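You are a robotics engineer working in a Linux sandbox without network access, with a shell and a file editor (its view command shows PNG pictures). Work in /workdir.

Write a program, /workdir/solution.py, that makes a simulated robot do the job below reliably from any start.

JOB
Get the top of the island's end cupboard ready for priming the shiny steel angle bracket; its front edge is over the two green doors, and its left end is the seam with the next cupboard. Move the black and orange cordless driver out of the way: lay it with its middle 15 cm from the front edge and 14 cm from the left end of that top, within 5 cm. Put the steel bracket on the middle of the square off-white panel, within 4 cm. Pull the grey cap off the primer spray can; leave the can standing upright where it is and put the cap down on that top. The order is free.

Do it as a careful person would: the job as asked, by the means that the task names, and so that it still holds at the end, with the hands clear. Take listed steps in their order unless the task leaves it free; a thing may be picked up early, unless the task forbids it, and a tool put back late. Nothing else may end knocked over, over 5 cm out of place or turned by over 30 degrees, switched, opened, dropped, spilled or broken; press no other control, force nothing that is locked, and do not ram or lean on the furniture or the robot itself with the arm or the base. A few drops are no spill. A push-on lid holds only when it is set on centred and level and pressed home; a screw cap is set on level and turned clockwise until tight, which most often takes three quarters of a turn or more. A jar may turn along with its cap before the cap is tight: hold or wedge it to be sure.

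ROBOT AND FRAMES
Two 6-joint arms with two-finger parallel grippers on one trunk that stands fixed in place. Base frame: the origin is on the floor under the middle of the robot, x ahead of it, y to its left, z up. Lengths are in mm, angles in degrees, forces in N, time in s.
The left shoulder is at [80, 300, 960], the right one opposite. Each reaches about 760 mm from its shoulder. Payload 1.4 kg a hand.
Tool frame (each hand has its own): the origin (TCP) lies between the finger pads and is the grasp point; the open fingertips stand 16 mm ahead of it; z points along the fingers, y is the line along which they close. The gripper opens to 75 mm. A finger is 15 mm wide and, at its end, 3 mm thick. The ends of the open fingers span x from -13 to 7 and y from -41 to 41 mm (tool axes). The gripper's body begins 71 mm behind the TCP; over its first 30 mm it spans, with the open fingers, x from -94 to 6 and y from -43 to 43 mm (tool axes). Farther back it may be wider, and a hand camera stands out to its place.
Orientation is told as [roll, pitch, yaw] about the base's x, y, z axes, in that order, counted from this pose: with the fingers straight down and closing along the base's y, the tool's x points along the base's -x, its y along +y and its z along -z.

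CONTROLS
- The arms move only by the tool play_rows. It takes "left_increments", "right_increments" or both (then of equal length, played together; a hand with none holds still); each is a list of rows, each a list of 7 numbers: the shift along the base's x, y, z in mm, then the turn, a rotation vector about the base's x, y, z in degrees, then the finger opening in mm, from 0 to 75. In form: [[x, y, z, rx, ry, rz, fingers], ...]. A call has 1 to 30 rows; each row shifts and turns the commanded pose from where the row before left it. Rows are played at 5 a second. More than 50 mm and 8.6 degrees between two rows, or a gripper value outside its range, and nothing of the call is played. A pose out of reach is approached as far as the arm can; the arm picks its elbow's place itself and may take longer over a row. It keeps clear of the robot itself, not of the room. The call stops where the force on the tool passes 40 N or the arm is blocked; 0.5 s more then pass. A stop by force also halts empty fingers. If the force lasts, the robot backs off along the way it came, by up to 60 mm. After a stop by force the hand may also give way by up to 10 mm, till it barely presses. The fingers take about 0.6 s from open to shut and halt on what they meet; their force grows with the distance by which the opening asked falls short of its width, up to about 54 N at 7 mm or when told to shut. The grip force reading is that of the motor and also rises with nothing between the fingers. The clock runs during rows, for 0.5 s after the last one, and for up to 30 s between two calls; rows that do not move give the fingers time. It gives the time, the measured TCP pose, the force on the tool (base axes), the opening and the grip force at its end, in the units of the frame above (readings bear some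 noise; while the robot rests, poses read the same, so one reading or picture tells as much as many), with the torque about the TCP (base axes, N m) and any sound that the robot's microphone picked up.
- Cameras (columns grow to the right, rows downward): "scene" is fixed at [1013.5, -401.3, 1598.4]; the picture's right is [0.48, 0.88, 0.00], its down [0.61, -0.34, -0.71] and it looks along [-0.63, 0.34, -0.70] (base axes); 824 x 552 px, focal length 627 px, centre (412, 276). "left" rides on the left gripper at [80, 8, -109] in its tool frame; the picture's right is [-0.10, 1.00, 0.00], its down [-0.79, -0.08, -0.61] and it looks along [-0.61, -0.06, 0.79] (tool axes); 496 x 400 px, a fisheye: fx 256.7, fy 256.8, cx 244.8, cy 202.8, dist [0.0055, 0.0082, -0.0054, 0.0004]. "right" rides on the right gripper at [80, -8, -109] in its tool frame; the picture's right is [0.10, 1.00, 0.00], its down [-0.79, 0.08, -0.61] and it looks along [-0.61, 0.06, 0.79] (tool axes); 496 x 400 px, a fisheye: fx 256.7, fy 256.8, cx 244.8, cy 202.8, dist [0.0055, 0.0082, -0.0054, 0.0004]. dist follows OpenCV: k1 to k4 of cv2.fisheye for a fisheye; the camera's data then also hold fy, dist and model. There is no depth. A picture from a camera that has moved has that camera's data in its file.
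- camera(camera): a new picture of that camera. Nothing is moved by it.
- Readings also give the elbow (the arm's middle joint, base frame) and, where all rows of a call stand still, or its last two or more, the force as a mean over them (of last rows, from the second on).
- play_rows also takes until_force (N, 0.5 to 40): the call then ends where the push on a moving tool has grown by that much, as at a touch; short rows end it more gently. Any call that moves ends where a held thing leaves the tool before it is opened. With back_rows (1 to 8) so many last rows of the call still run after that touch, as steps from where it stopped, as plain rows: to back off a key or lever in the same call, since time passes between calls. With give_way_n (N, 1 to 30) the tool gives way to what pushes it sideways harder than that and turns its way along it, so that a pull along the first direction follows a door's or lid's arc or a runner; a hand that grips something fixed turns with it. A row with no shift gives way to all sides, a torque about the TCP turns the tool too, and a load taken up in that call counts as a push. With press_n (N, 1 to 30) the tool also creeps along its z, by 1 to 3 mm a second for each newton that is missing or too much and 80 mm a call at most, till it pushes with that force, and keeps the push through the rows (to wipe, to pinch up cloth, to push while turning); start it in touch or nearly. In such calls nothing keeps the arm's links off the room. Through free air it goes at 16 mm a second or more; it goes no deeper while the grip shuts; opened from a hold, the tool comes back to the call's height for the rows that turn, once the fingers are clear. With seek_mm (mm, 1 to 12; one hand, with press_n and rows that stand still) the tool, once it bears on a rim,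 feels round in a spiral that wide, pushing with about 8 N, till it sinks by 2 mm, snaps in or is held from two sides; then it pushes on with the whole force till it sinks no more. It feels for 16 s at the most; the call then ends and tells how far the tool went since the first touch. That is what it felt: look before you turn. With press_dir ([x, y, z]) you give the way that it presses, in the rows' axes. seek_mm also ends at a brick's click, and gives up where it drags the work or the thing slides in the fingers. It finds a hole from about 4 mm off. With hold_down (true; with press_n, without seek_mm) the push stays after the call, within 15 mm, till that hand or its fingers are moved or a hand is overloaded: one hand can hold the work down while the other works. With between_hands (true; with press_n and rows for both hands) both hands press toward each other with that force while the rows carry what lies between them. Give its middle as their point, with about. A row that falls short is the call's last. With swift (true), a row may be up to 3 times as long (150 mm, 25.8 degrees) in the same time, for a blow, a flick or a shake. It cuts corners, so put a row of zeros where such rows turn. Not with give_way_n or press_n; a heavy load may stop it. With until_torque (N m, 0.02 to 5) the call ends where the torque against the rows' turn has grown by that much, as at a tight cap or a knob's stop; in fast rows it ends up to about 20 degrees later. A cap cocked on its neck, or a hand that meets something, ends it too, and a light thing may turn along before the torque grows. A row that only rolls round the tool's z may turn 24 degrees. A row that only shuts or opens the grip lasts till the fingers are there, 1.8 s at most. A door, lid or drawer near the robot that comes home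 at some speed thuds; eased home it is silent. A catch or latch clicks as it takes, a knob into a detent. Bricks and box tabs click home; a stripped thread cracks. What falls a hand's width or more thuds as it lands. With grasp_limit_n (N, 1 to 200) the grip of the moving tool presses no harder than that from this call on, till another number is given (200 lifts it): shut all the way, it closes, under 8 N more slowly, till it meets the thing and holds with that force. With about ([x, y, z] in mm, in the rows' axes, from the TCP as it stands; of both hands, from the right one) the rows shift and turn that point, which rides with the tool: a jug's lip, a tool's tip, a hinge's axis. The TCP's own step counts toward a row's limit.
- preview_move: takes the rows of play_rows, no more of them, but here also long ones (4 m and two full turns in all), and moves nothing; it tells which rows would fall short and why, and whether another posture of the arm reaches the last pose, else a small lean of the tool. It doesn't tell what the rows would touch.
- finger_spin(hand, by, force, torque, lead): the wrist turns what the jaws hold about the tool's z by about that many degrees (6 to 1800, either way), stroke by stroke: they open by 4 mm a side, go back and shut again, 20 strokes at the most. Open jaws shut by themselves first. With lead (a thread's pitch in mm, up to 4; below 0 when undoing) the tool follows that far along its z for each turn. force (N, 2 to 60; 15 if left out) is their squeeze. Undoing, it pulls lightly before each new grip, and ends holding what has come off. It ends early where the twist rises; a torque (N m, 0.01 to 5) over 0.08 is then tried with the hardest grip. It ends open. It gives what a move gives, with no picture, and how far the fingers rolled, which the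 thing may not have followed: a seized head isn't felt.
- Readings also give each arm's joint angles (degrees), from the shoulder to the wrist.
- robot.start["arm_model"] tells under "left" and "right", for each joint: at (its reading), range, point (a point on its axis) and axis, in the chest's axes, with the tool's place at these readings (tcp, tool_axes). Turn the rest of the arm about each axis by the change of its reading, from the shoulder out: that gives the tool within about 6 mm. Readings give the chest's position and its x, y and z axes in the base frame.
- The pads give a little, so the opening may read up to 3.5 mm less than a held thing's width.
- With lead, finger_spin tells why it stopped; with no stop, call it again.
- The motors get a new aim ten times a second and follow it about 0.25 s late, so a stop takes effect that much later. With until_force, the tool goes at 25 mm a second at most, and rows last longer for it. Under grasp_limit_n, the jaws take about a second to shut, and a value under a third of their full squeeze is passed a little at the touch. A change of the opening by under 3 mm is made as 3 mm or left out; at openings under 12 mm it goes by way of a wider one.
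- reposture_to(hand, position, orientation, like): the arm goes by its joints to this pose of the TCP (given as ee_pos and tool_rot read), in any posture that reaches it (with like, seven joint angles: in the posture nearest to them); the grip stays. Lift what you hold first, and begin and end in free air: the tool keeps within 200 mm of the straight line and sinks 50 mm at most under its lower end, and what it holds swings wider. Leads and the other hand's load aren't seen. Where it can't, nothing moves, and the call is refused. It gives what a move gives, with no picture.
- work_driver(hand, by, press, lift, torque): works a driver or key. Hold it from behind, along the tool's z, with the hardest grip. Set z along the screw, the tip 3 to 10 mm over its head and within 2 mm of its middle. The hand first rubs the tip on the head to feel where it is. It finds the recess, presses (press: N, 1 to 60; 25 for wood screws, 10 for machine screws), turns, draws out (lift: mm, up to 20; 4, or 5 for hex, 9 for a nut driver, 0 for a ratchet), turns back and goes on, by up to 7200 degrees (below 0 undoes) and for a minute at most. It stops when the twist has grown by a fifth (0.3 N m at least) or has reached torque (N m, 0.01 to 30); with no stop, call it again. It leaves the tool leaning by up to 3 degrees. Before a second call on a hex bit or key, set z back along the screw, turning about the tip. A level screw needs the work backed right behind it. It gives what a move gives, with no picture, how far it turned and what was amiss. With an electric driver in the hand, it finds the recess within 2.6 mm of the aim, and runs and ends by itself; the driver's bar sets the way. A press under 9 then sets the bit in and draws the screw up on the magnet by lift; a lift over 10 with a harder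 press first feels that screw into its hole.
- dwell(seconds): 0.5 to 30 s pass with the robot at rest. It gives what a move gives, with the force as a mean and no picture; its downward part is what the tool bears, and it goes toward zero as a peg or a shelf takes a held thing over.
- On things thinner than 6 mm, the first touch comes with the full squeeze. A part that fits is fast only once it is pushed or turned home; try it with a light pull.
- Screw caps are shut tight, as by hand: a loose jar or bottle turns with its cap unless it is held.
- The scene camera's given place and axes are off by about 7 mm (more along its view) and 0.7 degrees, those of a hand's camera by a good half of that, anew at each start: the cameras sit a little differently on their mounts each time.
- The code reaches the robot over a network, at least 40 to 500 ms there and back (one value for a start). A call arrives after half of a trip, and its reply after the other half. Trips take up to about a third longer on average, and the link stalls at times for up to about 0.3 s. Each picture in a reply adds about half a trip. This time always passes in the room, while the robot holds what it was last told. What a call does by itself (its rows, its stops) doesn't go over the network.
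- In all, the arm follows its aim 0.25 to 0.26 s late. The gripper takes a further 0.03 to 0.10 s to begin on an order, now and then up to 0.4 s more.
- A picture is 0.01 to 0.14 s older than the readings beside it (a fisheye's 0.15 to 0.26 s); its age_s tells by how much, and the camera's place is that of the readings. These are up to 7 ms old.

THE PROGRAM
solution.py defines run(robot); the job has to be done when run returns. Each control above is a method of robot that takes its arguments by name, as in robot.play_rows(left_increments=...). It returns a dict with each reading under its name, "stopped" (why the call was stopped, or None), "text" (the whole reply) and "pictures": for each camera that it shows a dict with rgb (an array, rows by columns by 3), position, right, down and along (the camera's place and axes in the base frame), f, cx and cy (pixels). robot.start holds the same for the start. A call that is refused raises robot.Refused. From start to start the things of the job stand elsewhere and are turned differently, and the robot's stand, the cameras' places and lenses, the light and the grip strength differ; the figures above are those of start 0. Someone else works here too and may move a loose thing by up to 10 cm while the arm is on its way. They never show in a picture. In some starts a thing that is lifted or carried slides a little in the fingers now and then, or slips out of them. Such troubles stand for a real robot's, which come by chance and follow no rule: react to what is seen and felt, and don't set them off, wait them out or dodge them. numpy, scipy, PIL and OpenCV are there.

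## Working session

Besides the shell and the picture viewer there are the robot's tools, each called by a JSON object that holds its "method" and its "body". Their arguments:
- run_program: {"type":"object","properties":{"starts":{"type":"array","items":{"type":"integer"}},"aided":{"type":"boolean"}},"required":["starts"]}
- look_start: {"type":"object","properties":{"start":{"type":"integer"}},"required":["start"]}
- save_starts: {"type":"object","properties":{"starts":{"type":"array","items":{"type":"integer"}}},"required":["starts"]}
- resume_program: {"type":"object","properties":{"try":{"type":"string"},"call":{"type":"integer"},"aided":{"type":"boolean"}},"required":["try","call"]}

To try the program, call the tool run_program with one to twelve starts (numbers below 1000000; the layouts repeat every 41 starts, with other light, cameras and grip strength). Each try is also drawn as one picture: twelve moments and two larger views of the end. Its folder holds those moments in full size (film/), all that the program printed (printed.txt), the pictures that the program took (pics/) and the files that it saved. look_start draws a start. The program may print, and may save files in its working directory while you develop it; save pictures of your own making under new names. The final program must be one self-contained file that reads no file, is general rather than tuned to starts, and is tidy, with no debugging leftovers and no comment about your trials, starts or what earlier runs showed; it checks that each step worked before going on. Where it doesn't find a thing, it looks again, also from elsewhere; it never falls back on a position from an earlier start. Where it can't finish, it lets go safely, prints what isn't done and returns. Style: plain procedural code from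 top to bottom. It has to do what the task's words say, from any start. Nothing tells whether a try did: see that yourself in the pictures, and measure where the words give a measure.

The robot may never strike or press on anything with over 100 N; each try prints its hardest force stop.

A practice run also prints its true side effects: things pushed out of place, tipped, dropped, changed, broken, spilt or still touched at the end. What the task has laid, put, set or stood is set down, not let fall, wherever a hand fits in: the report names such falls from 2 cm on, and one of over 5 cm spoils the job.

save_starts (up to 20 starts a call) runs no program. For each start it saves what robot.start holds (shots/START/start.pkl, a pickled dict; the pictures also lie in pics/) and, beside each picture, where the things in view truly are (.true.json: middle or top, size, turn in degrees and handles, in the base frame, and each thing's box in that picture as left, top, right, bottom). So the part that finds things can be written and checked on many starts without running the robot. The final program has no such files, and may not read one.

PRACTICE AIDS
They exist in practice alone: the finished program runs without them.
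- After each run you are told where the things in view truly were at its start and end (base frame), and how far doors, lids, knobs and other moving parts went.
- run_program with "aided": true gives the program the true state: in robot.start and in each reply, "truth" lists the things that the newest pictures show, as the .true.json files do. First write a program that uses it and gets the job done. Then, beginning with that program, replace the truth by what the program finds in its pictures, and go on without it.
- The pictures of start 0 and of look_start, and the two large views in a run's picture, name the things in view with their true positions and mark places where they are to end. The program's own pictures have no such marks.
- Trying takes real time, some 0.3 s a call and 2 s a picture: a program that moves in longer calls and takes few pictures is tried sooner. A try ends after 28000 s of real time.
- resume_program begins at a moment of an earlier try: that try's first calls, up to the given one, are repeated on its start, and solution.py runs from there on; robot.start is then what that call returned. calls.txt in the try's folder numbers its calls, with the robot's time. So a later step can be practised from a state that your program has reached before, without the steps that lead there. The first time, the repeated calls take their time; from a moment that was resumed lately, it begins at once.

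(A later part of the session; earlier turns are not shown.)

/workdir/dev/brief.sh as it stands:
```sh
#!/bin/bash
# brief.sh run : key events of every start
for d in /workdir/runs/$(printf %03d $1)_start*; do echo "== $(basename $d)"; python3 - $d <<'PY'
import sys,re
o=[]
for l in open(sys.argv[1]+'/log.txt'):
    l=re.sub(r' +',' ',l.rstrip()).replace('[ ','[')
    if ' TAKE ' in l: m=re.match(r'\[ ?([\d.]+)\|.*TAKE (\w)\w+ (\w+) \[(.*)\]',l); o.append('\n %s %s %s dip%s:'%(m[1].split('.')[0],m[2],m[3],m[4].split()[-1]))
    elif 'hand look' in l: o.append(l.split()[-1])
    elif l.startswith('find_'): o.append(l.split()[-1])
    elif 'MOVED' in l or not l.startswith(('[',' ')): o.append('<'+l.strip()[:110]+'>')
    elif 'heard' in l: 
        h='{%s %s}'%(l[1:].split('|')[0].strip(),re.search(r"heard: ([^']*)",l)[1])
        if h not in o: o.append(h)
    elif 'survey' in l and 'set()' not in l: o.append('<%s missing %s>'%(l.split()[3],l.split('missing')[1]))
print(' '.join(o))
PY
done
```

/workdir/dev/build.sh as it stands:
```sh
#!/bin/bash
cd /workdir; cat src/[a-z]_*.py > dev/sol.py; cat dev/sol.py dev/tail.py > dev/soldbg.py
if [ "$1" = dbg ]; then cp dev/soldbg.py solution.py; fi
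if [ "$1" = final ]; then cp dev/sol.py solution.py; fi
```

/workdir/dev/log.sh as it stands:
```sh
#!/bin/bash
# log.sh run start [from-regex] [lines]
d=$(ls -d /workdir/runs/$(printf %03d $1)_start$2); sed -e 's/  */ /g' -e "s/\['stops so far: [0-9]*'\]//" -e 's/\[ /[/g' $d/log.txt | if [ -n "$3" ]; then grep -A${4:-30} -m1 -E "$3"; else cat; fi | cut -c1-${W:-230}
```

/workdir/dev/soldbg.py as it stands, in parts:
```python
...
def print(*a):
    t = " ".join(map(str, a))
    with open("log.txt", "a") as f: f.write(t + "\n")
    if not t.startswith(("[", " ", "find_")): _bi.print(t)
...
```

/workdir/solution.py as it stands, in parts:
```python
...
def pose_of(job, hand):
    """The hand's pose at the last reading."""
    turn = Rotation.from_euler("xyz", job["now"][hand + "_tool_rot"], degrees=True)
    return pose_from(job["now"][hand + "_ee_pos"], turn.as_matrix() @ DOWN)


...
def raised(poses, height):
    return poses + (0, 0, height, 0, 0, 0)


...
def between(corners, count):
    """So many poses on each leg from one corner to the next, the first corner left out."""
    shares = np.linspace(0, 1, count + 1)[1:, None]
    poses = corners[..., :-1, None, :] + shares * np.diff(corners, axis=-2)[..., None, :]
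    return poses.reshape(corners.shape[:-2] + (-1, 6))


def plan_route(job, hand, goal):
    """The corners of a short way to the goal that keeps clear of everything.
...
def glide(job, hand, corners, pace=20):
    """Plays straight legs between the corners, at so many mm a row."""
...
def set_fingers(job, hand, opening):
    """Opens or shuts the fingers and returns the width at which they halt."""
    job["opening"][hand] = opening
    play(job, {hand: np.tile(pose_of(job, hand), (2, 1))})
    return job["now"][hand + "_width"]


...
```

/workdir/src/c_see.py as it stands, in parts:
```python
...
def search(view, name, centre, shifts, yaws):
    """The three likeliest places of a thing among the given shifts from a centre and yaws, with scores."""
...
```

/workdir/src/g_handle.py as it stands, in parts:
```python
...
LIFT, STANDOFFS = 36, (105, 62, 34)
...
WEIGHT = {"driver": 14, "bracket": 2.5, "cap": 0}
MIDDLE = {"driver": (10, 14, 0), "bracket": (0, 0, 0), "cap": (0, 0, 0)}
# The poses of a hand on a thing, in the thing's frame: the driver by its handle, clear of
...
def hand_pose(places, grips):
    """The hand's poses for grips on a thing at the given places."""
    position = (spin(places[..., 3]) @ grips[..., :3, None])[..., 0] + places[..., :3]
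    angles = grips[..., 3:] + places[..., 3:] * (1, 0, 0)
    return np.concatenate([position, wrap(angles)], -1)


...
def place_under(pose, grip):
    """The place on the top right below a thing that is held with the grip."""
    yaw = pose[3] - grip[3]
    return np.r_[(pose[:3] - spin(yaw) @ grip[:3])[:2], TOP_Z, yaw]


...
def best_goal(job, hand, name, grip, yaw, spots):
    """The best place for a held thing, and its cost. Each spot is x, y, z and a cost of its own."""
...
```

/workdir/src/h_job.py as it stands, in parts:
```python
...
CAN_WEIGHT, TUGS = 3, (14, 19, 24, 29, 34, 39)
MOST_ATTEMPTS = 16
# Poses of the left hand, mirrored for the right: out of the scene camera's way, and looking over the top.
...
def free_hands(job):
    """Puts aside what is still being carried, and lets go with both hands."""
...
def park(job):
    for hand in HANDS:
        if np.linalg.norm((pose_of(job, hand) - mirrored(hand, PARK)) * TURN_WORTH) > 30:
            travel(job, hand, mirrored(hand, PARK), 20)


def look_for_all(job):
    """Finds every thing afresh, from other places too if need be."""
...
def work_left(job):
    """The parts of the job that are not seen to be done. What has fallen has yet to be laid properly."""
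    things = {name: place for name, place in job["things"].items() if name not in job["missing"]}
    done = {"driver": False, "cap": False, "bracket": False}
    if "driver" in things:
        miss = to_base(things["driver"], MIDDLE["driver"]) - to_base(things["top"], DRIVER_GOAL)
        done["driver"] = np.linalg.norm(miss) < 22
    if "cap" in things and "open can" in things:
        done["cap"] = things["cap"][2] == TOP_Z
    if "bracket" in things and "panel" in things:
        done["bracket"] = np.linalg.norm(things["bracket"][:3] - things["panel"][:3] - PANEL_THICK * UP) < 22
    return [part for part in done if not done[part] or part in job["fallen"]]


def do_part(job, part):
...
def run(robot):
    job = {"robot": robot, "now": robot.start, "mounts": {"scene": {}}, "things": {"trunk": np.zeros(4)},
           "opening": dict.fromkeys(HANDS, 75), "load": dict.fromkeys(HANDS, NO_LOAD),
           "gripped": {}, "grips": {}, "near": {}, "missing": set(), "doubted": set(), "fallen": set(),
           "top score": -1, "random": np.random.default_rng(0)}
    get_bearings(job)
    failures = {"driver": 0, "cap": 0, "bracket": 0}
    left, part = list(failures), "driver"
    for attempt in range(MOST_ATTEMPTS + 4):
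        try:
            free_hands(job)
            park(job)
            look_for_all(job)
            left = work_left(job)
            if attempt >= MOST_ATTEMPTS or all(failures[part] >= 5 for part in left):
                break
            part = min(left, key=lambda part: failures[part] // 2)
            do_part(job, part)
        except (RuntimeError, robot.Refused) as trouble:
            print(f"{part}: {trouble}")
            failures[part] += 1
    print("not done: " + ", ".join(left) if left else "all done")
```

{"method": "run_program", "body": {"starts": [221,334,346,258,217,220,294,344]}}

```text
start 221: the program ran to its end; ended at 326 s after 119 calls; force stops 0; side effects: none; picture: runs/019_start221/film.png
truly, at the start (base frame, mm): cordless driver middle [389.0, 105.0, 903.0], turned -18.0 degrees; island end cupboard top top [450.0, 7.0, 870.0], turned -90.0 degrees; steel bracket middle [350.0, -150.0, 895.0], turned -90.0 degrees; primed panel middle [508.0, -247.0, 879.0], turned -76.0 degrees; spray can middle [551.0, 73.0, 959.0], turned 160.0 degrees; tool battery middle [437.0, 213.0, 908.0], turned -18.0 degrees; battery one release catch middle [491.0, 193.0, 907.0], turned to -0.0 degrees (shut 0.0, open 12.0); cordless driver trigger middle [413.0, 87.0, 902.0], slid to -0.0 (shut 0.0, open 9.0); cordless driver direction switch middle [329.0, 26.0, 899.0], slid to 0.0 (shut 0.0, open 14.0); lid middle [551.0, 73.0, 1043.0], turned 160.0 degrees; cordless driver chuck middle [462.0, 22.0, 900.0], turned to 0.0 degrees (shut 0.0, open 360.0)
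truly, at the end (base frame, mm): cordless driver middle [431.0, 267.0, 903.0], turned -13.0 degrees; island end cupboard top top [450.0, 7.0, 870.0], turned -90.0 degrees; steel bracket middle [507.0, -245.0, 913.0], turned -91.0 degrees; primed panel middle [508.0, -247.0, 879.0], turned -76.0 degrees; spray can middle [555.0, 76.0, 959.0], turned 160.0 degrees; tool battery middle [470.0, 378.0, 908.0], turned -13.0 degrees
truly, parts that move: battery one release catch turns from 0 (shut) to 12 (open) degrees: -0 at the start, -0 to -0 on the way, -0 at the end; cordless driver trigger slides from 0 (shut) to 9 (open) mm: -0 at the start, -0 to -0 on the way, -0 at the end; cordless driver direction switch slides from 0 (shut) to 14 (open) mm: 0 at the start, 0 to 0 on the way, 0 at the end; cordless driver chuck turns from 0 (shut) to 360 (open) degrees: 0 at the start, -0.1 to 0 on the way, -0.1 at the end; island inner door turns from 0 (shut) to 100 (open) degrees: 0 at the start, 0 to 0 on the way, 0 at the end; island end door turns from 0 (shut) to 100 (open) degrees: 0 at the start, 0 to 0 on the way, 0 at the end
all done

start 334: the program ran to its end; ended at 365 s after 128 calls; force stops 0; side effects: none; picture: runs/019_start334/film.png
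truly, at the start (base frame, mm): cordless driver middle [389.0, 55.0, 903.0], turned -18.0 degrees; island end cupboard top top [450.0, -43.0, 870.0], turned -90.0 degrees; steel bracket middle [350.0, -200.0, 895.0], turned -90.0 degrees; primed panel middle [504.0, -258.0, 879.0], turned -95.0 degrees; spray can middle [553.0, 43.0, 959.0], turned -79.0 degrees; tool battery middle [437.0, 163.0, 908.0], turned -18.0 degrees; battery one release catch middle [491.0, 143.0, 907.0], turned to -0.0 degrees (shut 0.0, open 12.0); cordless driver trigger middle [413.0, 37.0, 902.0], slid to -0.0 (shut 0.0, open 9.0); cordless driver direction switch middle [329.0, -24.0, 899.0], slid to 0.0 (shut 0.0, open 14.0); lid middle [553.0, 43.0, 1043.0], turned -79.0 degrees; cordless driver chuck middle [462.0, -28.0, 900.0], turned to 0.0 degrees (shut 0.0, open 360.0)
truly, at the end (base frame, mm): cordless driver middle [430.0, 215.0, 903.0], turned -14.0 degrees; island end cupboard top top [450.0, -43.0, 870.0], turned -90.0 degrees; steel bracket middle [502.0, -254.0, 913.0], turned -91.0 degrees; primed panel middle [504.0, -258.0, 879.0], turned -95.0 degrees; spray can middle [557.0, 44.0, 959.0], turned -79.0 degrees; tool battery middle [470.0, 326.0, 908.0], turned -14.0 degrees
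truly, parts that move: battery one release catch turns from 0 (shut) to 12 (open) degrees: -0 at the start, -0 to -0 on the way, -0 at the end; cordless driver trigger slides from 0 (shut) to 9 (open) mm: -0 at the start, -0 to -0 on the way, -0 at the end; cordless driver direction switch slides from 0 (shut) to 14 (open) mm: 0 at the start, 0 to 0 on the way, 0 at the end; cordless driver chuck turns from 0 (shut) to 360 (open) degrees: 0 at the start, -0.4 to 0.1 on the way, -0.4 at the end; island inner door turns from 0 (shut) to 100 (open) degrees: 0 at the start, 0 to 0 on the way, 0 at the end; island end door turns from 0 (shut) to 100 (open) degrees: 0 at the start, 0 to 0 on the way, 0 at the end
all done

start 346: the program ran to its end; ended at 289 s after 119 calls; force stops 0; side effects: none; picture: runs/019_start346/film.png
truly, at the start (base frame, mm): cordless driver middle [439.0, 55.0, 903.0], turned -18.0 degrees; island end cupboard top top [500.0, -43.0, 870.0], turned -90.0 degrees; steel bracket middle [395.0, -243.0, 895.0], turned 104.0 degrees; primed panel middle [577.0, -180.0, 879.0], turned -4.0 degrees; spray can middle [600.0, 17.0, 959.0], turned 165.0 degrees; tool battery middle [487.0, 163.0, 908.0], turned -18.0 degrees; cordless driver direction switch middle [379.0, -24.0, 899.0], slid to 0.0 (shut 0.0, open 14.0); cordless driver trigger middle [463.0, 37.0, 902.0], slid to -0.0 (shut 0.0, open 9.0); cordless driver chuck middle [512.0, -28.0, 900.0], turned to 0.0 degrees (shut 0.0, open 360.0); island end door middle [350.0, -250.0, 479.0], turned to 0.0 degrees (shut 0.0, open 100.0); island inner door middle [350.0, 167.0, 479.0], turned to 0.0 degrees (shut 0.0, open 100.0); lid middle [600.0, 17.0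, 1043.0], turned 165.0 degrees
truly, at the end (base frame, mm): cordless driver middle [485.0, 216.0, 903.0], turned -11.0 degrees; island end cupboard top top [500.0, -43.0, 870.0], turned -90.0 degrees; steel bracket middle [578.0, -178.0, 913.0], turned 105.0 degrees; primed panel middle [577.0, -180.0, 879.0], turned -4.0 degrees; spray can middle [603.0, 19.0, 959.0], turned 165.0 degrees
truly, parts that move: cordless driver direction switch slides from 0 (shut) to 14 (open) mm: 0 at the start, 0 to 0 on the way, 0 at the end; cordless driver trigger slides from 0 (shut) to 9 (open) mm: -0 at the start, -0 to -0 on the way, -0 at the end; cordless driver chuck turns from 0 (shut) to 360 (open) degrees: 0 at the start, -0.4 to 0.1 on the way, -0.4 at the end; island end door turns from 0 (shut) to 100 (open) degrees: 0 at the start, 0 to 0 on the way, 0 at the end; island inner door turns from 0 (shut) to 100 (open) degrees: 0 at the start, 0 to 0 on the way, 0 at the end; battery one release catch turns from 0 (shut) to 12 (open) degrees: -0 at the start, -0 to -0 on the way, -0 at the end
all done

start 258: the program ran to its end; ended at 310 s after 120 calls; force stops 0; side effects: none; picture: runs/019_start258/film.png
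truly, at the start (base frame, mm): cordless driver middle [439.0, 5.0, 903.0], turned -18.0 degrees; island end cupboard top top [500.0, -93.0, 870.0], turned -90.0 degrees; steel bracket middle [393.0, -264.0, 895.0], turned 87.0 degrees; primed panel middle [551.0, -335.0, 879.0], turned -92.0 degrees; spray can middle [492.0, -164.0, 959.0], turned -93.0 degrees; cordless driver direction switch middle [379.0, -74.0, 899.0], slid to 0.0 (shut 0.0, open 14.0); tool battery middle [487.0, 113.0, 908.0], turned -18.0 degrees; lid middle [492.0, -164.0, 1043.0], turned -93.0 degrees; cordless driver chuck middle [512.0, -78.0, 900.0], turned to 0.0 degrees (shut 0.0, open 360.0); cordless driver trigger middle [463.0, -13.0, 902.0], slid to -0.0 (shut 0.0, open 9.0); island end door middle [350.0, -300.0, 479.0], turned to 0.0 degrees (shut 0.0, open 100.0); island inner door middle [350.0, 117.0, 479.0], turned to 0.0 degrees (shut 0.0, open 100.0)
truly, at the end (base frame, mm): cordless driver middle [472.0, 165.0, 903.0], turned -12.0 degrees; island end cupboard top top [500.0, -93.0, 870.0], turned -90.0 degrees; steel bracket middle [560.0, -334.0, 913.0], turned 88.0 degrees; primed panel middle [551.0, -335.0, 879.0], turned -92.0 degrees; spray can middle [494.0, -167.0, 959.0], turned -93.0 degrees; lid middle [421.0, -460.0, 895.0], turned -159.0 degrees
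truly, parts that move: cordless driver direction switch slides from 0 (shut) to 14 (open) mm: 0 at the start, 0 to 0 on the way, 0 at the end; cordless driver chuck turns from 0 (shut) to 360 (open) degrees: 0 at the start, 0 to 0.1 on the way, 0 at the end; cordless driver trigger slides from 0 (shut) to 9 (open) mm: -0 at the start, -0 to -0 on the way, -0 at the end; island end door turns from 0 (shut) to 100 (open) degrees: 0 at the start, 0 to 0 on the way, 0 at the end; island inner door turns from 0 (shut) to 100 (open) degrees: 0 at the start, 0 to 0 on the way, 0 at the end
all done

start 217: the program ran to its end; ended at 290 s after 121 calls; force stops 0; side effects: none; picture: runs/019_start217/film.png
truly, at the start (base frame, mm): cordless driver middle [439.0, 5.0, 903.0], turned -18.0 degrees; island end cupboard top top [500.0, -93.0, 870.0], turned -90.0 degrees; steel bracket middle [393.0, -264.0, 895.0], turned 87.0 degrees; primed panel middle [551.0, -335.0, 879.0], turned -92.0 degrees; spray can middle [492.0, -164.0, 959.0], turned -93.0 degrees; cordless driver direction switch middle [379.0, -74.0, 899.0], slid to 0.0 (shut 0.0, open 14.0); tool battery middle [487.0, 113.0, 908.0], turned -18.0 degrees; lid middle [492.0, -164.0, 1043.0], turned -93.0 degrees; cordless driver chuck middle [512.0, -78.0, 900.0], turned to 0.0 degrees (shut 0.0, open 360.0); battery one release catch middle [541.0, 93.0, 907.0], turned to -0.0 degrees (shut 0.0, open 12.0); cordless driver trigger middle [463.0, -13.0, 902.0], slid to -0.0 (shut 0.0, open 9.0); island end door middle [350.0, -300.0, 479.0], turned to 0.0 degrees (shut 0.0, open 100.0); island inner door middle [350.0, 117.0, 479.0], turned to 0.0 degrees (shut 0.0, open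 100.0)
truly, at the end (base frame, mm): cordless driver middle [467.0, 167.0, 903.0], turned -13.0 degrees; island end cupboard top top [500.0, -93.0, 870.0], turned -90.0 degrees; steel bracket middle [560.0, -335.0, 913.0], turned 73.0 degrees; primed panel middle [551.0, -335.0, 879.0], turned -92.0 degrees; spray can middle [494.0, -166.0, 959.0], turned -92.0 degrees; lid middle [414.0, -450.0, 895.0], turned -151.0 degrees
truly, parts that move: cordless driver direction switch slides from 0 (shut) to 14 (open) mm: 0 at the start, 0 to 0 on the way, 0 at the end; cordless driver chuck turns from 0 (shut) to 360 (open) degrees: 0 at the start, -0.2 to 0 on the way, -0.2 at the end; battery one release catch turns from 0 (shut) to 12 (open) degrees: -0 at the start, -0 to -0 on the way, -0 at the end; cordless driver trigger slides from 0 (shut) to 9 (open) mm: -0 at the start, -0 to -0 on the way, -0 at the end; island end door turns from 0 (shut) to 100 (open) degrees: 0 at the start, 0 to 0 on the way, 0 at the end; island inner door turns from 0 (shut) to 100 (open) degrees: 0 at the start, 0 to 0 on the way, 0 at the end
all done

start 220: the program ran to its end; ended at 304 s after 118 calls; force stops 0; side effects: none; picture: runs/019_start220/film.png
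truly, at the start (base frame, mm): cordless driver middle [389.0, 5.0, 903.0], turned -18.0 degrees; island end cupboard top top [450.0, -93.0, 870.0], turned -90.0 degrees; steel bracket middle [350.0, -250.0, 895.0], turned -90.0 degrees; primed panel middle [504.0, -351.0, 879.0], turned -1.0 degrees; spray can middle [527.0, -163.0, 959.0], turned -114.0 degrees; tool battery middle [437.0, 113.0, 908.0], turned -18.0 degrees; battery one release catch middle [491.0, 93.0, 907.0], turned to -0.0 degrees (shut 0.0, open 12.0); cordless driver trigger middle [413.0, -13.0, 902.0], slid to -0.0 (shut 0.0, open 9.0); cordless driver direction switch middle [329.0, -74.0, 899.0], slid to 0.0 (shut 0.0, open 14.0); cordless driver chuck middle [462.0, -78.0, 900.0], turned to 0.0 degrees (shut 0.0, open 360.0); lid middle [527.0, -163.0, 1043.0], turned -114.0 degrees
truly, at the end (base frame, mm): cordless driver middle [415.0, 175.0, 903.0], turned -12.0 degrees; steel bracket middle [511.0, -351.0, 913.0], turned -91.0 degrees; primed panel middle [504.0, -351.0, 879.0], turned -1.0 degrees; spray can middle [529.0, -165.0, 959.0], turned -114.0 degrees; tool battery middle [452.0, 286.0, 908.0], turned -12.0 degrees
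truly, parts that move: battery one release catch turns from 0 (shut) to 12 (open) degrees: -0 at the start, -0 to -0 on the way, -0 at the end; cordless driver trigger slides from 0 (shut) to 9 (open) mm: -0 at the start, -0 to -0 on the way, -0 at the end; cordless driver direction switch slides from 0 (shut) to 14 (open) mm: 0 at the start, 0 to 0 on the way, 0 at the end; cordless driver chuck turns from 0 (shut) to 360 (open) degrees: 0 at the start, -0.5 to 0 on the way, -0.5 at the end; island inner door turns from 0 (shut) to 100 (open) degrees: 0 at the start, 0 to 0 on the way, 0 at the end; island end door turns from 0 (shut) to 100 (open) degrees: 0 at the start, 0 to 0 on the way, 0 at the end
all done

start 294: the program ran to its end; ended at 338 s after 118 calls; force stops 0; side effects: none; picture: runs/019_start294/film.png
truly, at the start (base frame, mm): cordless driver middle [389.0, 5.0, 903.0], turned -18.0 degrees; island end cupboard top top [450.0, -93.0, 870.0], turned -90.0 degrees; steel bracket middle [350.0, -250.0, 895.0], turned -90.0 degrees; primed panel middle [516.0, -326.0, 879.0], turned 79.0 degrees; spray can middle [575.0, -86.0, 959.0], turned 77.0 degrees; tool battery middle [437.0, 113.0, 908.0], turned -18.0 degrees; battery one release catch middle [491.0, 93.0, 907.0], turned to -0.0 degrees (shut 0.0, open 12.0); cordless driver trigger middle [413.0, -13.0, 902.0], slid to -0.0 (shut 0.0, open 9.0); cordless driver direction switch middle [329.0, -74.0, 899.0], slid to 0.0 (shut 0.0, open 14.0); cordless driver chuck middle [462.0, -78.0, 900.0], turned to 0.0 degrees (shut 0.0, open 360.0)
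truly, at the end (base frame, mm): cordless driver middle [434.0, 168.0, 903.0], turned -13.0 degrees; island end cupboard top top [450.0, -93.0, 870.0], turned -90.0 degrees; steel bracket middle [523.0, -331.0, 913.0], turned -91.0 degrees; primed panel middle [516.0, -326.0, 879.0], turned 79.0 degrees; spray can middle [575.0, -84.0, 959.0], turned 77.0 degrees; tool battery middle [473.0, 279.0, 908.0], turned -13.0 degrees
truly, parts that move: battery one release catch turns from 0 (shut) to 12 (open) degrees: -0 at the start, -0 to -0 on the way, -0 at the end; cordless driver trigger slides from 0 (shut) to 9 (open) mm: -0 at the start, -0 to -0 on the way, -0 at the end; cordless driver direction switch slides from 0 (shut) to 14 (open) mm: 0 at the start, 0 to 0 on the way, 0 at the end; cordless driver chuck turns from 0 (shut) to 360 (open) degrees: 0 at the start, -0.3 to 0 on the way, -0.3 at the end; island inner door turns from 0 (shut) to 100 (open) degrees: 0 at the start, 0 to 0 on the way, 0 at the end; island end door turns from 0 (shut) to 100 (open) degrees: 0 at the start, 0 to 0 on the way, 0 at the end
all done

start 344: the program ran to its end; ended at 314 s after 119 calls; force stops 0; side effects: none; picture: runs/019_start344/film.png
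truly, at the start (base frame, mm): cordless driver middle [389.0, 105.0, 903.0], turned -18.0 degrees; island end cupboard top top [450.0, 7.0, 870.0], turned -90.0 degrees; steel bracket middle [350.0, -150.0, 895.0], turned -90.0 degrees; primed panel middle [508.0, -247.0, 879.0], turned -76.0 degrees; spray can middle [551.0, 73.0, 959.0], turned 160.0 degrees; tool battery middle [437.0, 213.0, 908.0], turned -18.0 degrees; battery one release catch middle [491.0, 193.0, 907.0], turned to -0.0 degrees (shut 0.0, open 12.0); cordless driver trigger middle [413.0, 87.0, 902.0], slid to -0.0 (shut 0.0, open 9.0); cordless driver direction switch middle [329.0, 26.0, 899.0], slid to 0.0 (shut 0.0, open 14.0); lid middle [551.0, 73.0, 1043.0], turned 160.0 degrees; cordless driver chuck middle [462.0, 22.0, 900.0], turned to 0.0 degrees (shut 0.0, open 360.0)
truly, at the end (base frame, mm): cordless driver middle [433.0, 284.0, 903.0], turned -13.0 degrees; island end cupboard top top [450.0, 7.0, 870.0], turned -90.0 degrees; steel bracket middle [516.0, -246.0, 913.0], turned -91.0 degrees; primed panel middle [508.0, -247.0, 879.0], turned -76.0 degrees; spray can middle [553.0, 75.0, 959.0], turned 159.0 degrees; tool battery middle [472.0, 396.0, 908.0], turned -13.0 degrees; cordless driver direction switch middle [380.0, 200.0, 899.0], slid to 0.0 (shut 0.0, open 14.0)
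truly, parts that move: battery one release catch turns from 0 (shut) to 12 (open) degrees: -0 at the start, -0 to -0 on the way, -0 at the end; cordless driver trigger slides from 0 (shut) to 9 (open) mm: -0 at the start, -0 to -0 on the way, -0 at the end; cordless driver direction switch slides from 0 (shut) to 14 (open) mm: 0 at the start, 0 to 0 on the way, 0 at the end; cordless driver chuck turns from 0 (shut) to 360 (open) degrees: 0 at the start, 0 to 0.4 on the way, 0.4 at the end; island inner door turns from 0 (shut) to 100 (open) degrees: 0 at the start, 0 to 0 on the way, 0 at the end; island end door turns from 0 (shut) to 100 (open) degrees: 0 at the start, 0 to 0 on the way, 0 at the end
all done
```

```bash
cd /workdir && dev/brief.sh 19 | cut -c1-200 | grep -v '^ [0-9]* [lr] \(can\|bracket\)'; W=200 dev/log.sh 19 220 'TAKE left driver' 36
```

```text
== 019_start217
0.88 0.93 0.81 0.78 0.81 
 24 l driver dip82.: 0.82 0.78 0.77 0.81 
== 019_start220
0.88 0.83 0.90 0.92 
 23 l driver dip75.: 0.86 0.84 0.82 
== 019_start221
0.89 0.94 0.82 0.89 0.92 
 23 l driver dip82.: 0.86 0.85 0.81 
== 019_start258
0.87 0.95 0.57 0.83 0.90 
 24 l driver dip75.: 0.89 0.82 0.81 
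== 019_start294
0.94 0.79 0.72 0.88 0.88 
 23 l driver dip82.: 0.87 0.87 0.86 0.85 
== 019_start334
0.93 0.88 0.70 0.72 0.86 
 24 l driver dip82.: 0.82 0.78 0.75 0.80 
== 019_start344
0.85 0.94 0.67 0.80 0.89 
 22 l driver dip82.: 0.83 0.80 0.78 0.87 
== 019_start346
0.92 0.98 0.64 0.77 0.85 
 24 l driver dip82.: 0.87 0.82 0.77 0.88 
[23.6| 22] TAKE left driver [-2.5 34. 31. -90. 4. 75. ]
[23.6| 22] route left [213.4 357.6 1043.4 8.7 1.5 68.8] [306.3 212.4 1028.8 -49.7 2.7 71.9] [399.3 67.3 1014.2 -108.1 4. 75. ] {'reach': 22}
[41.1| 22] l 39 [401.3 68.5 1017.9 -107.6 4.1 74.5] miss [2. 1.2 3.7 0.4 0.1 -0.5] F [-6.6 4.8 -4.6] w 75.0 
 hand look 7 driver [389.5 1. 876.2 344. 2.8 0.1] [0.1 -5.2 6.2 2. 2.8 0.1] 0.86
[48.2| 26] l 7 [398.5 52.6 961.5 -106.3 4.1 73. ] miss [2.2 1.5 -5.5 -0.5 -0.8 0.6] F [5. -2.8 2.1] w 75.0 
[49.4| 26] l 1 [395.9 50.2 966.4 -105.8 4.6 72.1] miss [-0.4 -0.9 -0.6 -0. -0.3 -0.2] F [6.2 -3.8 1.8] w 75.0 
 hand look 9 driver [387.9 0.3 876.6 344.1 2.7 0.6] [-1.6 -0.7 0.4 0.1 -0. 0.5] 0.84
[54.0| 28] l 4 [393.8 41.4 943.5 -105.9 5.7 71.9] miss [-1. -1.4 3.1 -0.2 0.4 -0.6] F [3.3 -1.6 1.7] w 75.0 
[55.3| 28] l 1 [394.2 43. 942. -105.6 5.7 72.4] miss [-0.6 0.2 1.6 0.1 0.4 -0.1] F [0.5 0. 1. ] w 75.0 
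 hand look 11 driver [387.6 0.5 877.8 343.9 2.9 0.3] [-0.3 0.2 1.1 -0.1 0.1 -0.3] 0.82
[60.4| 31] l 5 [394.7 33.6 914. -105.7 5.3 72.3] miss [0.4 -0.2 5.2 0.1 0.3 0. ] F [-1.1 1.7 0.8] w 75.0 
[61.6| 31] l 1 [395.2 33.9 909.1 -105.7 5.3 72.3] miss [0.9 0.1 0.3 0.1 0.3 0. ] F [1.5 -0.9 1.9] w 75.0 
[63.0| 31] l 1 [392.1 36.3 908.8 -106.1 4.3 71.8] miss [-3.1 2.4 -0.3 -0.4 -1.1 -0.5] F [0.1 1.5 2.2] w 43.1 
[66.1| 31] l 10 [393.5 35.8 911.6 -106.1 4.7 71.6] miss [-21.7 21.3 -48. 0.1 -9.6 4.8] F [-0.7 2.7 -9.8] w 43.1 
[68.1| 31] l 5 [392.6 30.9 930.6 -106.1 3.6 72.1] miss [0.5 -5.4 -14.2 -0. -0.7 0.2] F [-7.8 6. -19.9] w 42.0 
[69.5| 31] l 2 [393.1 33.8 938.3 -106. 3.2 72.2] miss [1. -2.5 -6.5 0.1 -1. 0.3] F [-3.3 1.2 -20.3] w 42.0 
[69.5| 31] LAY left driver [-6.8 29.5 38.8 -88. 4.3 71.8] [434.2 175.8 870. -17.9] 57
[69.5| 31] route left [407.7 91.2 940.5 -106. 3.6 72.1] [422.2 148.5 942.6 -106. 3.9 72. ] [436.8 205.9 944.8 -106. 4.3 71.8] {'top': 27, 'can': 27}
[73.6| 31] l 15 [438.8 204.1 946.4 -105.1 4.2 69.3] miss [2. -1.8 1.6 0.8 -0.1 -2.5] F [-0.1 0. -18.7] w 42.0 
[75.0| 31] l 2 [438.6 203.9 947.9 -106. 4.5 70.7] miss [1.8 -2. 3.1 -0.1 0.3 -1.1] F [8.7 -0.7 -16.5] w 42.0 
[78.1| 32] l 5 [432.8 205.3 924.1 -106.4 4.6 71.6] miss [-4. -0.6 3.3 -0.4 0.3 -0.2] F [9.7 -0.9 -14.9] w 42.0 
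[79.6| 32] l 2 [431.5 205.9 918.2 -106.4 4.6 71.6] miss [-1.3 0.6 1.1 0. 0. 0. ] F [8.5 -1.2 -15.4] w 42.0 
[81.0| 32] l 2 [431. 205.6 913.2 -106.5 4.7 71.6] miss [-1.8 0.3 -3.9 -0.1 0.1 -0. ] F [8.2 -0.8 -14.1] w 42.0 
[82.4| 32] l 2 [431. 205.6 912.2 -106.5 5.5 71.7] miss [-1.8 0.3 -4.9 -0.1 1. 0.1] F [9.2 -1.5 -12. ] w 42.0 
[83.9| 32] l 2 [430.8 205.2 912. -106.6 5.6 71.7] miss [-2. -0.1 -5.1 -0.2 1. 0.1] F [11. -0.8 -7.2] w 42.0 
[85.7| 32] l 4 [426.4 206.2 912.5 -106.5 4.6 71.6] miss [-6.4 0.9 -26.5 -0.1 -0. -0. ] F [-4.8 1.1 -20.2] w 42.0 
[88.7| 32] l 10 [422.2 209. 908.5 -106.1 3.1 72.1] miss [-4.2 2.8 -4. 0.4 -1.4 0.4] F [2.5 -0.5 -5.9] w 42.0 
[90.2| 32] l 1 [424.1 208.6 913.3 -106.1 4.1 72.2] miss [1.9 -0.4 4.8 0. 1. 0.1] F [0.9 0.1 -3.7] w 75.0 
[93.4| 32] l 11 [432.1 233.4 1020.5 -106.7 6.7 72.8] miss [6.3 -1.8 14.5 -0.6 2.6 0.6] F [-5.2 -0.4 -3.1] w 75.0 
[93.4| 32] route left [328.1 323.9 1033.7 -48.8 4.5 70.2] [224. 414.5 1046.8 9.1 2.2 67.6] [120. 505. 1060. 67. 0. 65.] {'reach': 19}
[102.4| 32] l 36 [120.2 500.6 1057. 66.6 -0.3 65.1] miss [0.2 -4.4 -3. -0.4 -0.3 0.1] F [0.3 -2.1 -2.8] w 75.0 
[102.4| 43] survey 14 scene {'top': [298.0, 326.0, 870.0, 0.0], 'can': [528.0, -162.0, 870.0, -0.0], 'panel': [505.0, -351.0, 870.0, -2.0], 'bracket': [350.0, -250.0, 870.0, 91.0], 'driver': [415.0, 1
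[102.4| 43] plan left [-2. 3.4 108.5 -60. 0. 7. ] right [-0.4 -0.6 176.7 60. 0. 42. ]
[102.4| 43] TAKE left can [-2. 3.4 108.5 -60. 0. 7. ]
[102.4| 44] route left [233.1 266.5 1039.1 30.8 -3.1 46. ] [359.9 28.9 1033.5 -15.1 -4. 24.4] [473.8 -68.7 1003.3 -60. 0. 7. ] {'driver': 25}
[124.6| 44] l 42 [468.5 -65.4 1005.8 -59.7 -0.6 6.9] miss [-5.3 3.3 2.5 0.3 -0.6 -0.1] F [-4.8 2.7 0.5] w 75.0 
 hand look 16 can [520.7 -164. 885.4 -1.6 3.3 -0.2] [-7.1 -1.7 15.4 -1.6 3.3 -0.2] 0.91
```

```bash
cd /workdir && cat > dev/drag.py <<'EOF'
import sys,re,glob,numpy as np,ast
np.set_printoptions(precision=0,suppress=True,linewidth=200)
def arr(s): return np.array([float(x) for x in s.split()])
O={}
for r in sys.argv[1:]:
  for d in sorted(glob.glob('/workdir/runs/%03d_start*'%int(r))):
    try: L=open(d+'/log.txt').read().split('\n')
    except OSError: continue
    for i,l in enumerate(L):
        m=re.search(r'LAY (\w+) (\w+) \[(.*?)\] \[(.*?)\]',l)
        if not m: continue
        P=[];w=None
        for k in L[i+1:]:
            if 'LAY' in k: P=None; break
            q=re.search(r'\]\s+([lr]) (\d+) \[(.*?)\].* w ([\d.]+)',k)
            if q and q[1]==m[1][0] and w is None:
                P.append((int(q[2]),arr(q[3])))
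                if float(q[4])>{'driver':70,'cap':72,'bracket':40}[m[2]]: w=1
            if 'survey' in k: th=ast.literal_eval(re.search(r'(\{.*?\}) missing',k)[1]); break
        if not P or m[2] not in th: continue
        g,goal=arr(m[3]),arr(m[4]); c,s=np.cos(np.radians(goal[3])),np.sin(np.radians(goal[3])); want=goal[:2]+[c*g[0]-s*g[1],s*g[0]+c*g[1]]
        O.setdefault(m[2],[]).append(np.r_[P[-4][1][:2]-want,P[-3][1][:2]-want,P[-2][1][:2]-want,np.array(th[m[2]][:2])-goal[:2]])
for n in O:
    A=np.array(O[n]); print(n,len(A),'touch, eased, unloaded, seen'); print(A.mean(0),A.std(0),A.min(0),A.max(0),sep='\n')
EOF
python3 dev/drag.py 12 13 14 19
```

```text
driver 32 touch, eased, unloaded, seen
[-3.  0. -5.  0. -7.  1. -8. -3.]
[2. 1. 4. 1. 5. 1. 7. 4.]
[ -7.  -2. -11.  -1. -16.  -2. -21. -15.]
[ 1.  2.  1.  3. -0.  4.  1.  5.]
cap 31 touch, eased, unloaded, seen
[ 6. -2.  4. -1.  4. -1.  4.  1.]
[2. 5. 2. 4. 2. 4. 4. 5.]
[  2. -10.  -1.  -8.  -1.  -8.  -6.  -9.]
[ 9.  9.  8.  6.  8.  6. 14. 16.]
bracket 31 touch, eased, unloaded, seen
[7. 0. 6. 0. 5. 0. 5. 1.]
[2. 2. 2. 1. 2. 1. 3. 3.]
[-0. -3. -1. -3. -2. -3. -3. -6.]
[12.  3.  9.  3.  8.  3. 13.  6.]
```

```bash
cd /workdir && python3 - <<'EOF'
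def edit(p,*pairs):
    s=open(p).read()
    for a,b in pairs:
        assert s.count(a)==1,(p,a,s.count(a)); s=s.replace(a,b)
    open(p,'w').write(s)
edit('src/g_handle.py',('"driver": (10, 14, 0)','"driver": (5, 9, 0)'))
s=open('src/h_job.py').read(); a=s.index('    failures = {"driver"')
s=s[:a]+'''    tries = {"driver": 0, "cap": 0, "bracket": 0}
    left = list(tries)
    for rounds_left in range(MOST_ROUNDS, 0, -1):
        try:
            free_hands(job)
            park(job)
            look_for_all(job)
            left = work_left(job)
            if rounds_left < 4 or all(tries[part] >= MOST_TRIES for part in left):
                break
            part = min(left, key=lambda part: tries[part] // 2)
            tries[part] += 1
            do_part(job, part)
        except (RuntimeError, robot.Refused) as trouble:
            print(trouble)
    print("not done: " + ", ".join(left) if left else "all done")
'''
open('src/h_job.py','w').write(s)
edit('src/h_job.py',('MOST_ATTEMPTS = 16','MOST_TRIES, MOST_ROUNDS = 6, 25'),('np.linalg.norm(miss) < 22','np.linalg.norm(miss) < 27'))
EOF
cat > dev/drop.py <<'EOF'

_lay = lay; _dropped = set()
def lay(job, hand, find_spots):
    name, grip = job["gripped"][hand], job["grips"][hand]
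    if name not in _dropped:
        _dropped.add(name)
        goal = best_goal(job, hand, name, grip, place_under(pose_of(job, hand), grip)[3], find_spots(job))[0]
        route = between(plan_route(job, hand, raised(hand_pose(goal, grip), LIFT)), 5)
        glide(job, hand, [pose_of(job, hand), *route[:int(abs(job["now"]["clock"]) * 10) % 15 + 1]], 12)
        print("test drop of", name, "at", pose_of(job, hand))
        set_fingers(job, hand, 75 if name != "bracket" else 20); set_fingers(job, hand, 0)
        raise RuntimeError("slipped")
    _lay(job, hand, find_spots)
EOF
dev/build.sh dbg; cat dev/drop.py >> solution.py
```

```text
(no output)
```

{"method": "run_program", "body": {"starts": [0,3,8,13]}}

```text
start 0: the program ran to its end; ended at 669 s after 235 calls; force stops 0; side effects: none; picture: runs/020_start0/film.png
truly, at the start (base frame, mm): cordless driver middle [389.0, 55.0, 903.0], turned -18.0 degrees; island end cupboard top top [450.0, -43.0, 870.0], turned -90.0 degrees; steel bracket middle [345.0, -161.0, 895.0], turned -94.0 degrees; primed panel middle [489.0, -254.0, 879.0], turned 89.0 degrees; spray can middle [576.0, -17.0, 959.0], turned -80.0 degrees; tool battery middle [437.0, 163.0, 908.0], turned -18.0 degrees; battery one release catch middle [491.0, 143.0, 907.0], turned to -0.0 degrees (shut 0.0, open 12.0); cordless driver trigger middle [413.0, 37.0, 902.0], slid to -0.0 (shut 0.0, open 9.0); cordless driver direction switch middle [329.0, -24.0, 899.0], slid to 0.0 (shut 0.0, open 14.0); cordless driver chuck middle [462.0, -28.0, 900.0], turned to 0.0 degrees (shut 0.0, open 360.0); lid middle [576.0, -17.0, 1043.0], turned -80.0 degrees
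truly, at the end (base frame, mm): cordless driver middle [435.0, 226.0, 903.0], turned -12.0 degrees; island end cupboard top top [450.0, -43.0, 870.0], turned -90.0 degrees; steel bracket middle [497.0, -255.0, 913.0], turned -100.0 degrees; primed panel middle [489.0, -254.0, 879.0], turned 89.0 degrees; spray can middle [578.0, -14.0, 959.0], turned -81.0 degrees; tool battery middle [471.0, 338.0, 908.0], turned -12.0 degrees
truly, parts that move: battery one release catch turns from 0 (shut) to 12 (open) degrees: -0 at the start, -0 to -0 on the way, -0 at the end; cordless driver trigger slides from 0 (shut) to 9 (open) mm: -0 at the start, -0 to -0 on the way, -0 at the end; cordless driver direction switch slides from 0 (shut) to 14 (open) mm: 0 at the start, 0 to 0 on the way, 0 at the end; cordless driver chuck turns from 0 (shut) to 360 (open) degrees: 0 at the start, 0 to 4.4 on the way, 4.4 at the end; island inner door turns from 0 (shut) to 100 (open) degrees: 0 at the start, 0 to 0 on the way, 0 at the end; island end door turns from 0 (shut) to 100 (open) degrees: 0 at the start, 0 to 0 on the way, 0 at the end
test drop of driver at [ 428.1  229.3  946.1 -111.5    4.8   78.3]
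slipped
test drop of cap at [376.6  -0.3 964.7 -41.   -1.3  21.8]
slipped
no longer at its place: bracket
test drop of bracket at [ 415.6 -153.2  949.6   -5.9   -9.5   56. ]
slipped
no longer at its place: bracket
no longer at its place: bracket
the right hand is held back
not done: bracket

start 3: the program ran to its end; ended at 465 s after 201 calls; force stops 0; side effects: none; picture: runs/020_start3/film.png
truly, at the start (base frame, mm): cordless driver middle [389.0, 105.0, 903.0], turned -18.0 degrees; island end cupboard top top [450.0, 7.0, 870.0], turned -90.0 degrees; steel bracket middle [343.0, -187.0, 895.0], turned 75.0 degrees; primed panel middle [502.0, -180.0, 879.0], turned -176.0 degrees; spray can middle [570.0, 11.0, 959.0], turned 161.0 degrees; tool battery middle [437.0, 213.0, 908.0], turned -18.0 degrees; battery one release catch middle [491.0, 193.0, 907.0], turned to -0.0 degrees (shut 0.0, open 12.0); cordless driver trigger middle [413.0, 87.0, 902.0], slid to -0.0 (shut 0.0, open 9.0); cordless driver direction switch middle [329.0, 26.0, 899.0], slid to 0.0 (shut 0.0, open 14.0); cordless driver chuck middle [462.0, 22.0, 900.0], turned to 0.0 degrees (shut 0.0, open 360.0); lid middle [570.0, 11.0, 1043.0], turned 161.0 degrees
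truly, at the end (base frame, mm): cordless driver middle [443.0, 278.0, 903.0], turned -21.0 degrees; island end cupboard top top [450.0, 7.0, 870.0], turned -90.0 degrees; steel bracket middle [507.0, -178.0, 913.0], turned 79.0 degrees; primed panel middle [502.0, -180.0, 879.0], turned -176.0 degrees; spray can middle [572.0, 13.0, 959.0], turned 161.0 degrees; tool battery middle [496.0, 383.0, 908.0], turned -21.0 degrees; cordless driver direction switch middle [379.0, 202.0, 899.0], slid to 0.0 (shut 0.0, open 14.0)
truly, parts that move: battery one release catch turns from 0 (shut) to 12 (open) degrees: -0 at the start, -0 to -0 on the way, -0 at the end; cordless driver trigger slides from 0 (shut) to 9 (open) mm: -0 at the start, -0 to -0 on the way, -0 at the end; cordless driver direction switch slides from 0 (shut) to 14 (open) mm: 0 at the start, 0 to 0 on the way, 0 at the end; cordless driver chuck turns from 0 (shut) to 360 (open) degrees: 0 at the start, -0.1 to 0.4 on the way, -0.1 at the end; island inner door turns from 0 (shut) to 100 (open) degrees: 0 at the start, 0 to 0 on the way, 0 at the end; island end door turns from 0 (shut) to 100 (open) degrees: 0 at the start, 0 to 0 on the way, 0 at the end
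test drop of driver at [ 422.6  260.9  948.3 -116.4    7.2   77.8]
slipped
test drop of cap at [361.   14.2 930.4 -37.4  -0.1  17.2]
slipped
a move was stopped: stopped in row 5 (left hand): the held thing left the tool; the commanded pose is now the measured one
test drop of bracket at [ 366.4 -238.   948.6  -13.2    5.2   51. ]
slipped
the right hand does not see the bracket where it should be
all done

start 8: the program ran to its end; ended at 697 s after 230 calls; force stops 0; side effects: none; picture: runs/020_start8/film.png
truly, at the start (base frame, mm): cordless driver middle [389.0, 55.0, 903.0], turned -18.0 degrees; island end cupboard top top [450.0, -43.0, 870.0], turned -90.0 degrees; steel bracket middle [350.0, -200.0, 895.0], turned -90.0 degrees; primed panel middle [524.0, -199.0, 879.0], turned -99.0 degrees; spray can middle [556.0, -21.0, 959.0], turned -120.0 degrees; tool battery middle [437.0, 163.0, 908.0], turned -18.0 degrees; battery one release catch middle [491.0, 143.0, 907.0], turned to -0.0 degrees (shut 0.0, open 12.0); cordless driver trigger middle [413.0, 37.0, 902.0], slid to -0.0 (shut 0.0, open 9.0); cordless driver direction switch middle [329.0, -24.0, 899.0], slid to 0.0 (shut 0.0, open 14.0); cordless driver chuck middle [462.0, -28.0, 900.0], turned to 0.0 degrees (shut 0.0, open 360.0); lid middle [556.0, -21.0, 1043.0], turned -120.0 degrees
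truly, at the end (base frame, mm): cordless driver middle [445.0, 232.0, 903.0], turned -16.0 degrees; island end cupboard top top [450.0, -43.0, 870.0], turned -90.0 degrees; steel bracket middle [530.0, -196.0, 913.0], turned -92.0 degrees; primed panel middle [524.0, -199.0, 879.0], turned -99.0 degrees; spray can middle [561.0, -20.0, 959.0], turned -122.0 degrees; tool battery middle [489.0, 341.0, 908.0], turned -16.0 degrees
truly, parts that move: battery one release catch turns from 0 (shut) to 12 (open) degrees: -0 at the start, -0 to -0 on the way, -0 at the end; cordless driver trigger slides from 0 (shut) to 9 (open) mm: -0 at the start, -0 to -0 on the way, -0 at the end; cordless driver direction switch slides from 0 (shut) to 14 (open) mm: 0 at the start, 0 to 0 on the way, 0 at the end; cordless driver chuck turns from 0 (shut) to 360 (open) degrees: 0 at the start, -1.2 to 0 on the way, -1.2 at the end; island inner door turns from 0 (shut) to 100 (open) degrees: 0 at the start, 0 to 0 on the way, 0 at the end; island end door turns from 0 (shut) to 100 (open) degrees: 0 at the start, 0 to 0 on the way, 0 at the end
test drop of driver at [ 443.8  238.9  946.2 -107.5    4.2   77.5]
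slipped
test drop of cap at [ 501.5   28.9 1090.4  -70.8    1.4   10.6]
slipped
the left hand does not see the cap where it should be
test drop of bracket at [ 398.  -139.3  953.3   -5.2    1.6   45.6]
slipped
the left hand does not see the cap where it should be
not found: cap
the left hand does not see the cap where it should be
not found: cap
not done: cap

start 13: the program ran to its end; ended at 640 s after 225 calls; force stops 0; side effects: none; picture: runs/020_start13/film.png
truly, at the start (base frame, mm): cordless driver middle [439.0, 55.0, 903.0], turned -18.0 degrees; island end cupboard top top [500.0, -43.0, 870.0], turned -90.0 degrees; steel bracket middle [489.0, -120.0, 895.0], turned 167.0 degrees; primed panel middle [561.0, -334.0, 879.0], turned 168.0 degrees; spray can middle [619.0, -140.0, 959.0], turned 180.0 degrees; tool battery middle [487.0, 163.0, 908.0], turned -18.0 degrees; battery one release catch middle [541.0, 143.0, 907.0], turned to -0.0 degrees (shut 0.0, open 12.0); cordless driver direction switch middle [379.0, -24.0, 899.0], slid to 0.0 (shut 0.0, open 14.0); cordless driver chuck middle [512.0, -28.0, 900.0], turned to 0.0 degrees (shut 0.0, open 360.0); lid middle [619.0, -140.0, 1043.0], turned 180.0 degrees; island end door middle [350.0, -250.0, 479.0], turned to 0.0 degrees (shut 0.0, open 100.0); island inner door middle [350.0, 167.0, 479.0], turned to 0.0 degrees (shut 0.0, open 100.0)
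truly, at the end (base frame, mm): cordless driver middle [477.0, 228.0, 903.0], turned -11.0 degrees; island end cupboard top top [500.0, -43.0, 870.0], turned -90.0 degrees; steel bracket middle [560.0, -335.0, 913.0], turned 147.0 degrees; primed panel middle [561.0, -334.0, 879.0], turned 168.0 degrees; spray can middle [622.0, -139.0, 959.0], turned -177.0 degrees; lid middle [379.0, -256.0, 903.0], turned -145.0 degrees; tool battery middle [512.0, 341.0, 908.0], turned -11.0 degrees
truly, parts that move: battery one release catch turns from 0 (shut) to 12 (open) degrees: -0 at the start, -0 to -0 on the way, -0 at the end; cordless driver direction switch slides from 0 (shut) to 14 (open) mm: 0 at the start, 0 to 0 on the way, 0 at the end; cordless driver chuck turns from 0 (shut) to 360 (open) degrees: 0 at the start, -1 to 0 on the way, -1 at the end; island end door turns from 0 (shut) to 100 (open) degrees: 0 at the start, 0 to 0 on the way, 0 at the end; island inner door turns from 0 (shut) to 100 (open) degrees: 0 at the start, 0 to 0 on the way, 0 at the end; cordless driver trigger slides from 0 (shut) to 9 (open) mm: -0 at the start, -0 to -0 on the way, -0 at the end
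test drop of driver at [ 468.7  153.9  946.  -106.6    8.5   82.1]
slipped
test drop of cap at [ 515.4 -196.8 1106.4   44.7   -6.8   27.6]
slipped
the left hand does not see the cap where it should be
test drop of bracket at [ 489.4 -288.   978.8   68.3   -0.4   59. ]
slipped
the left hand does not see the cap where it should be
no longer at its place: cap
the left hand does not see the cap where it should be
no longer at its place: cap
not done: cap
```

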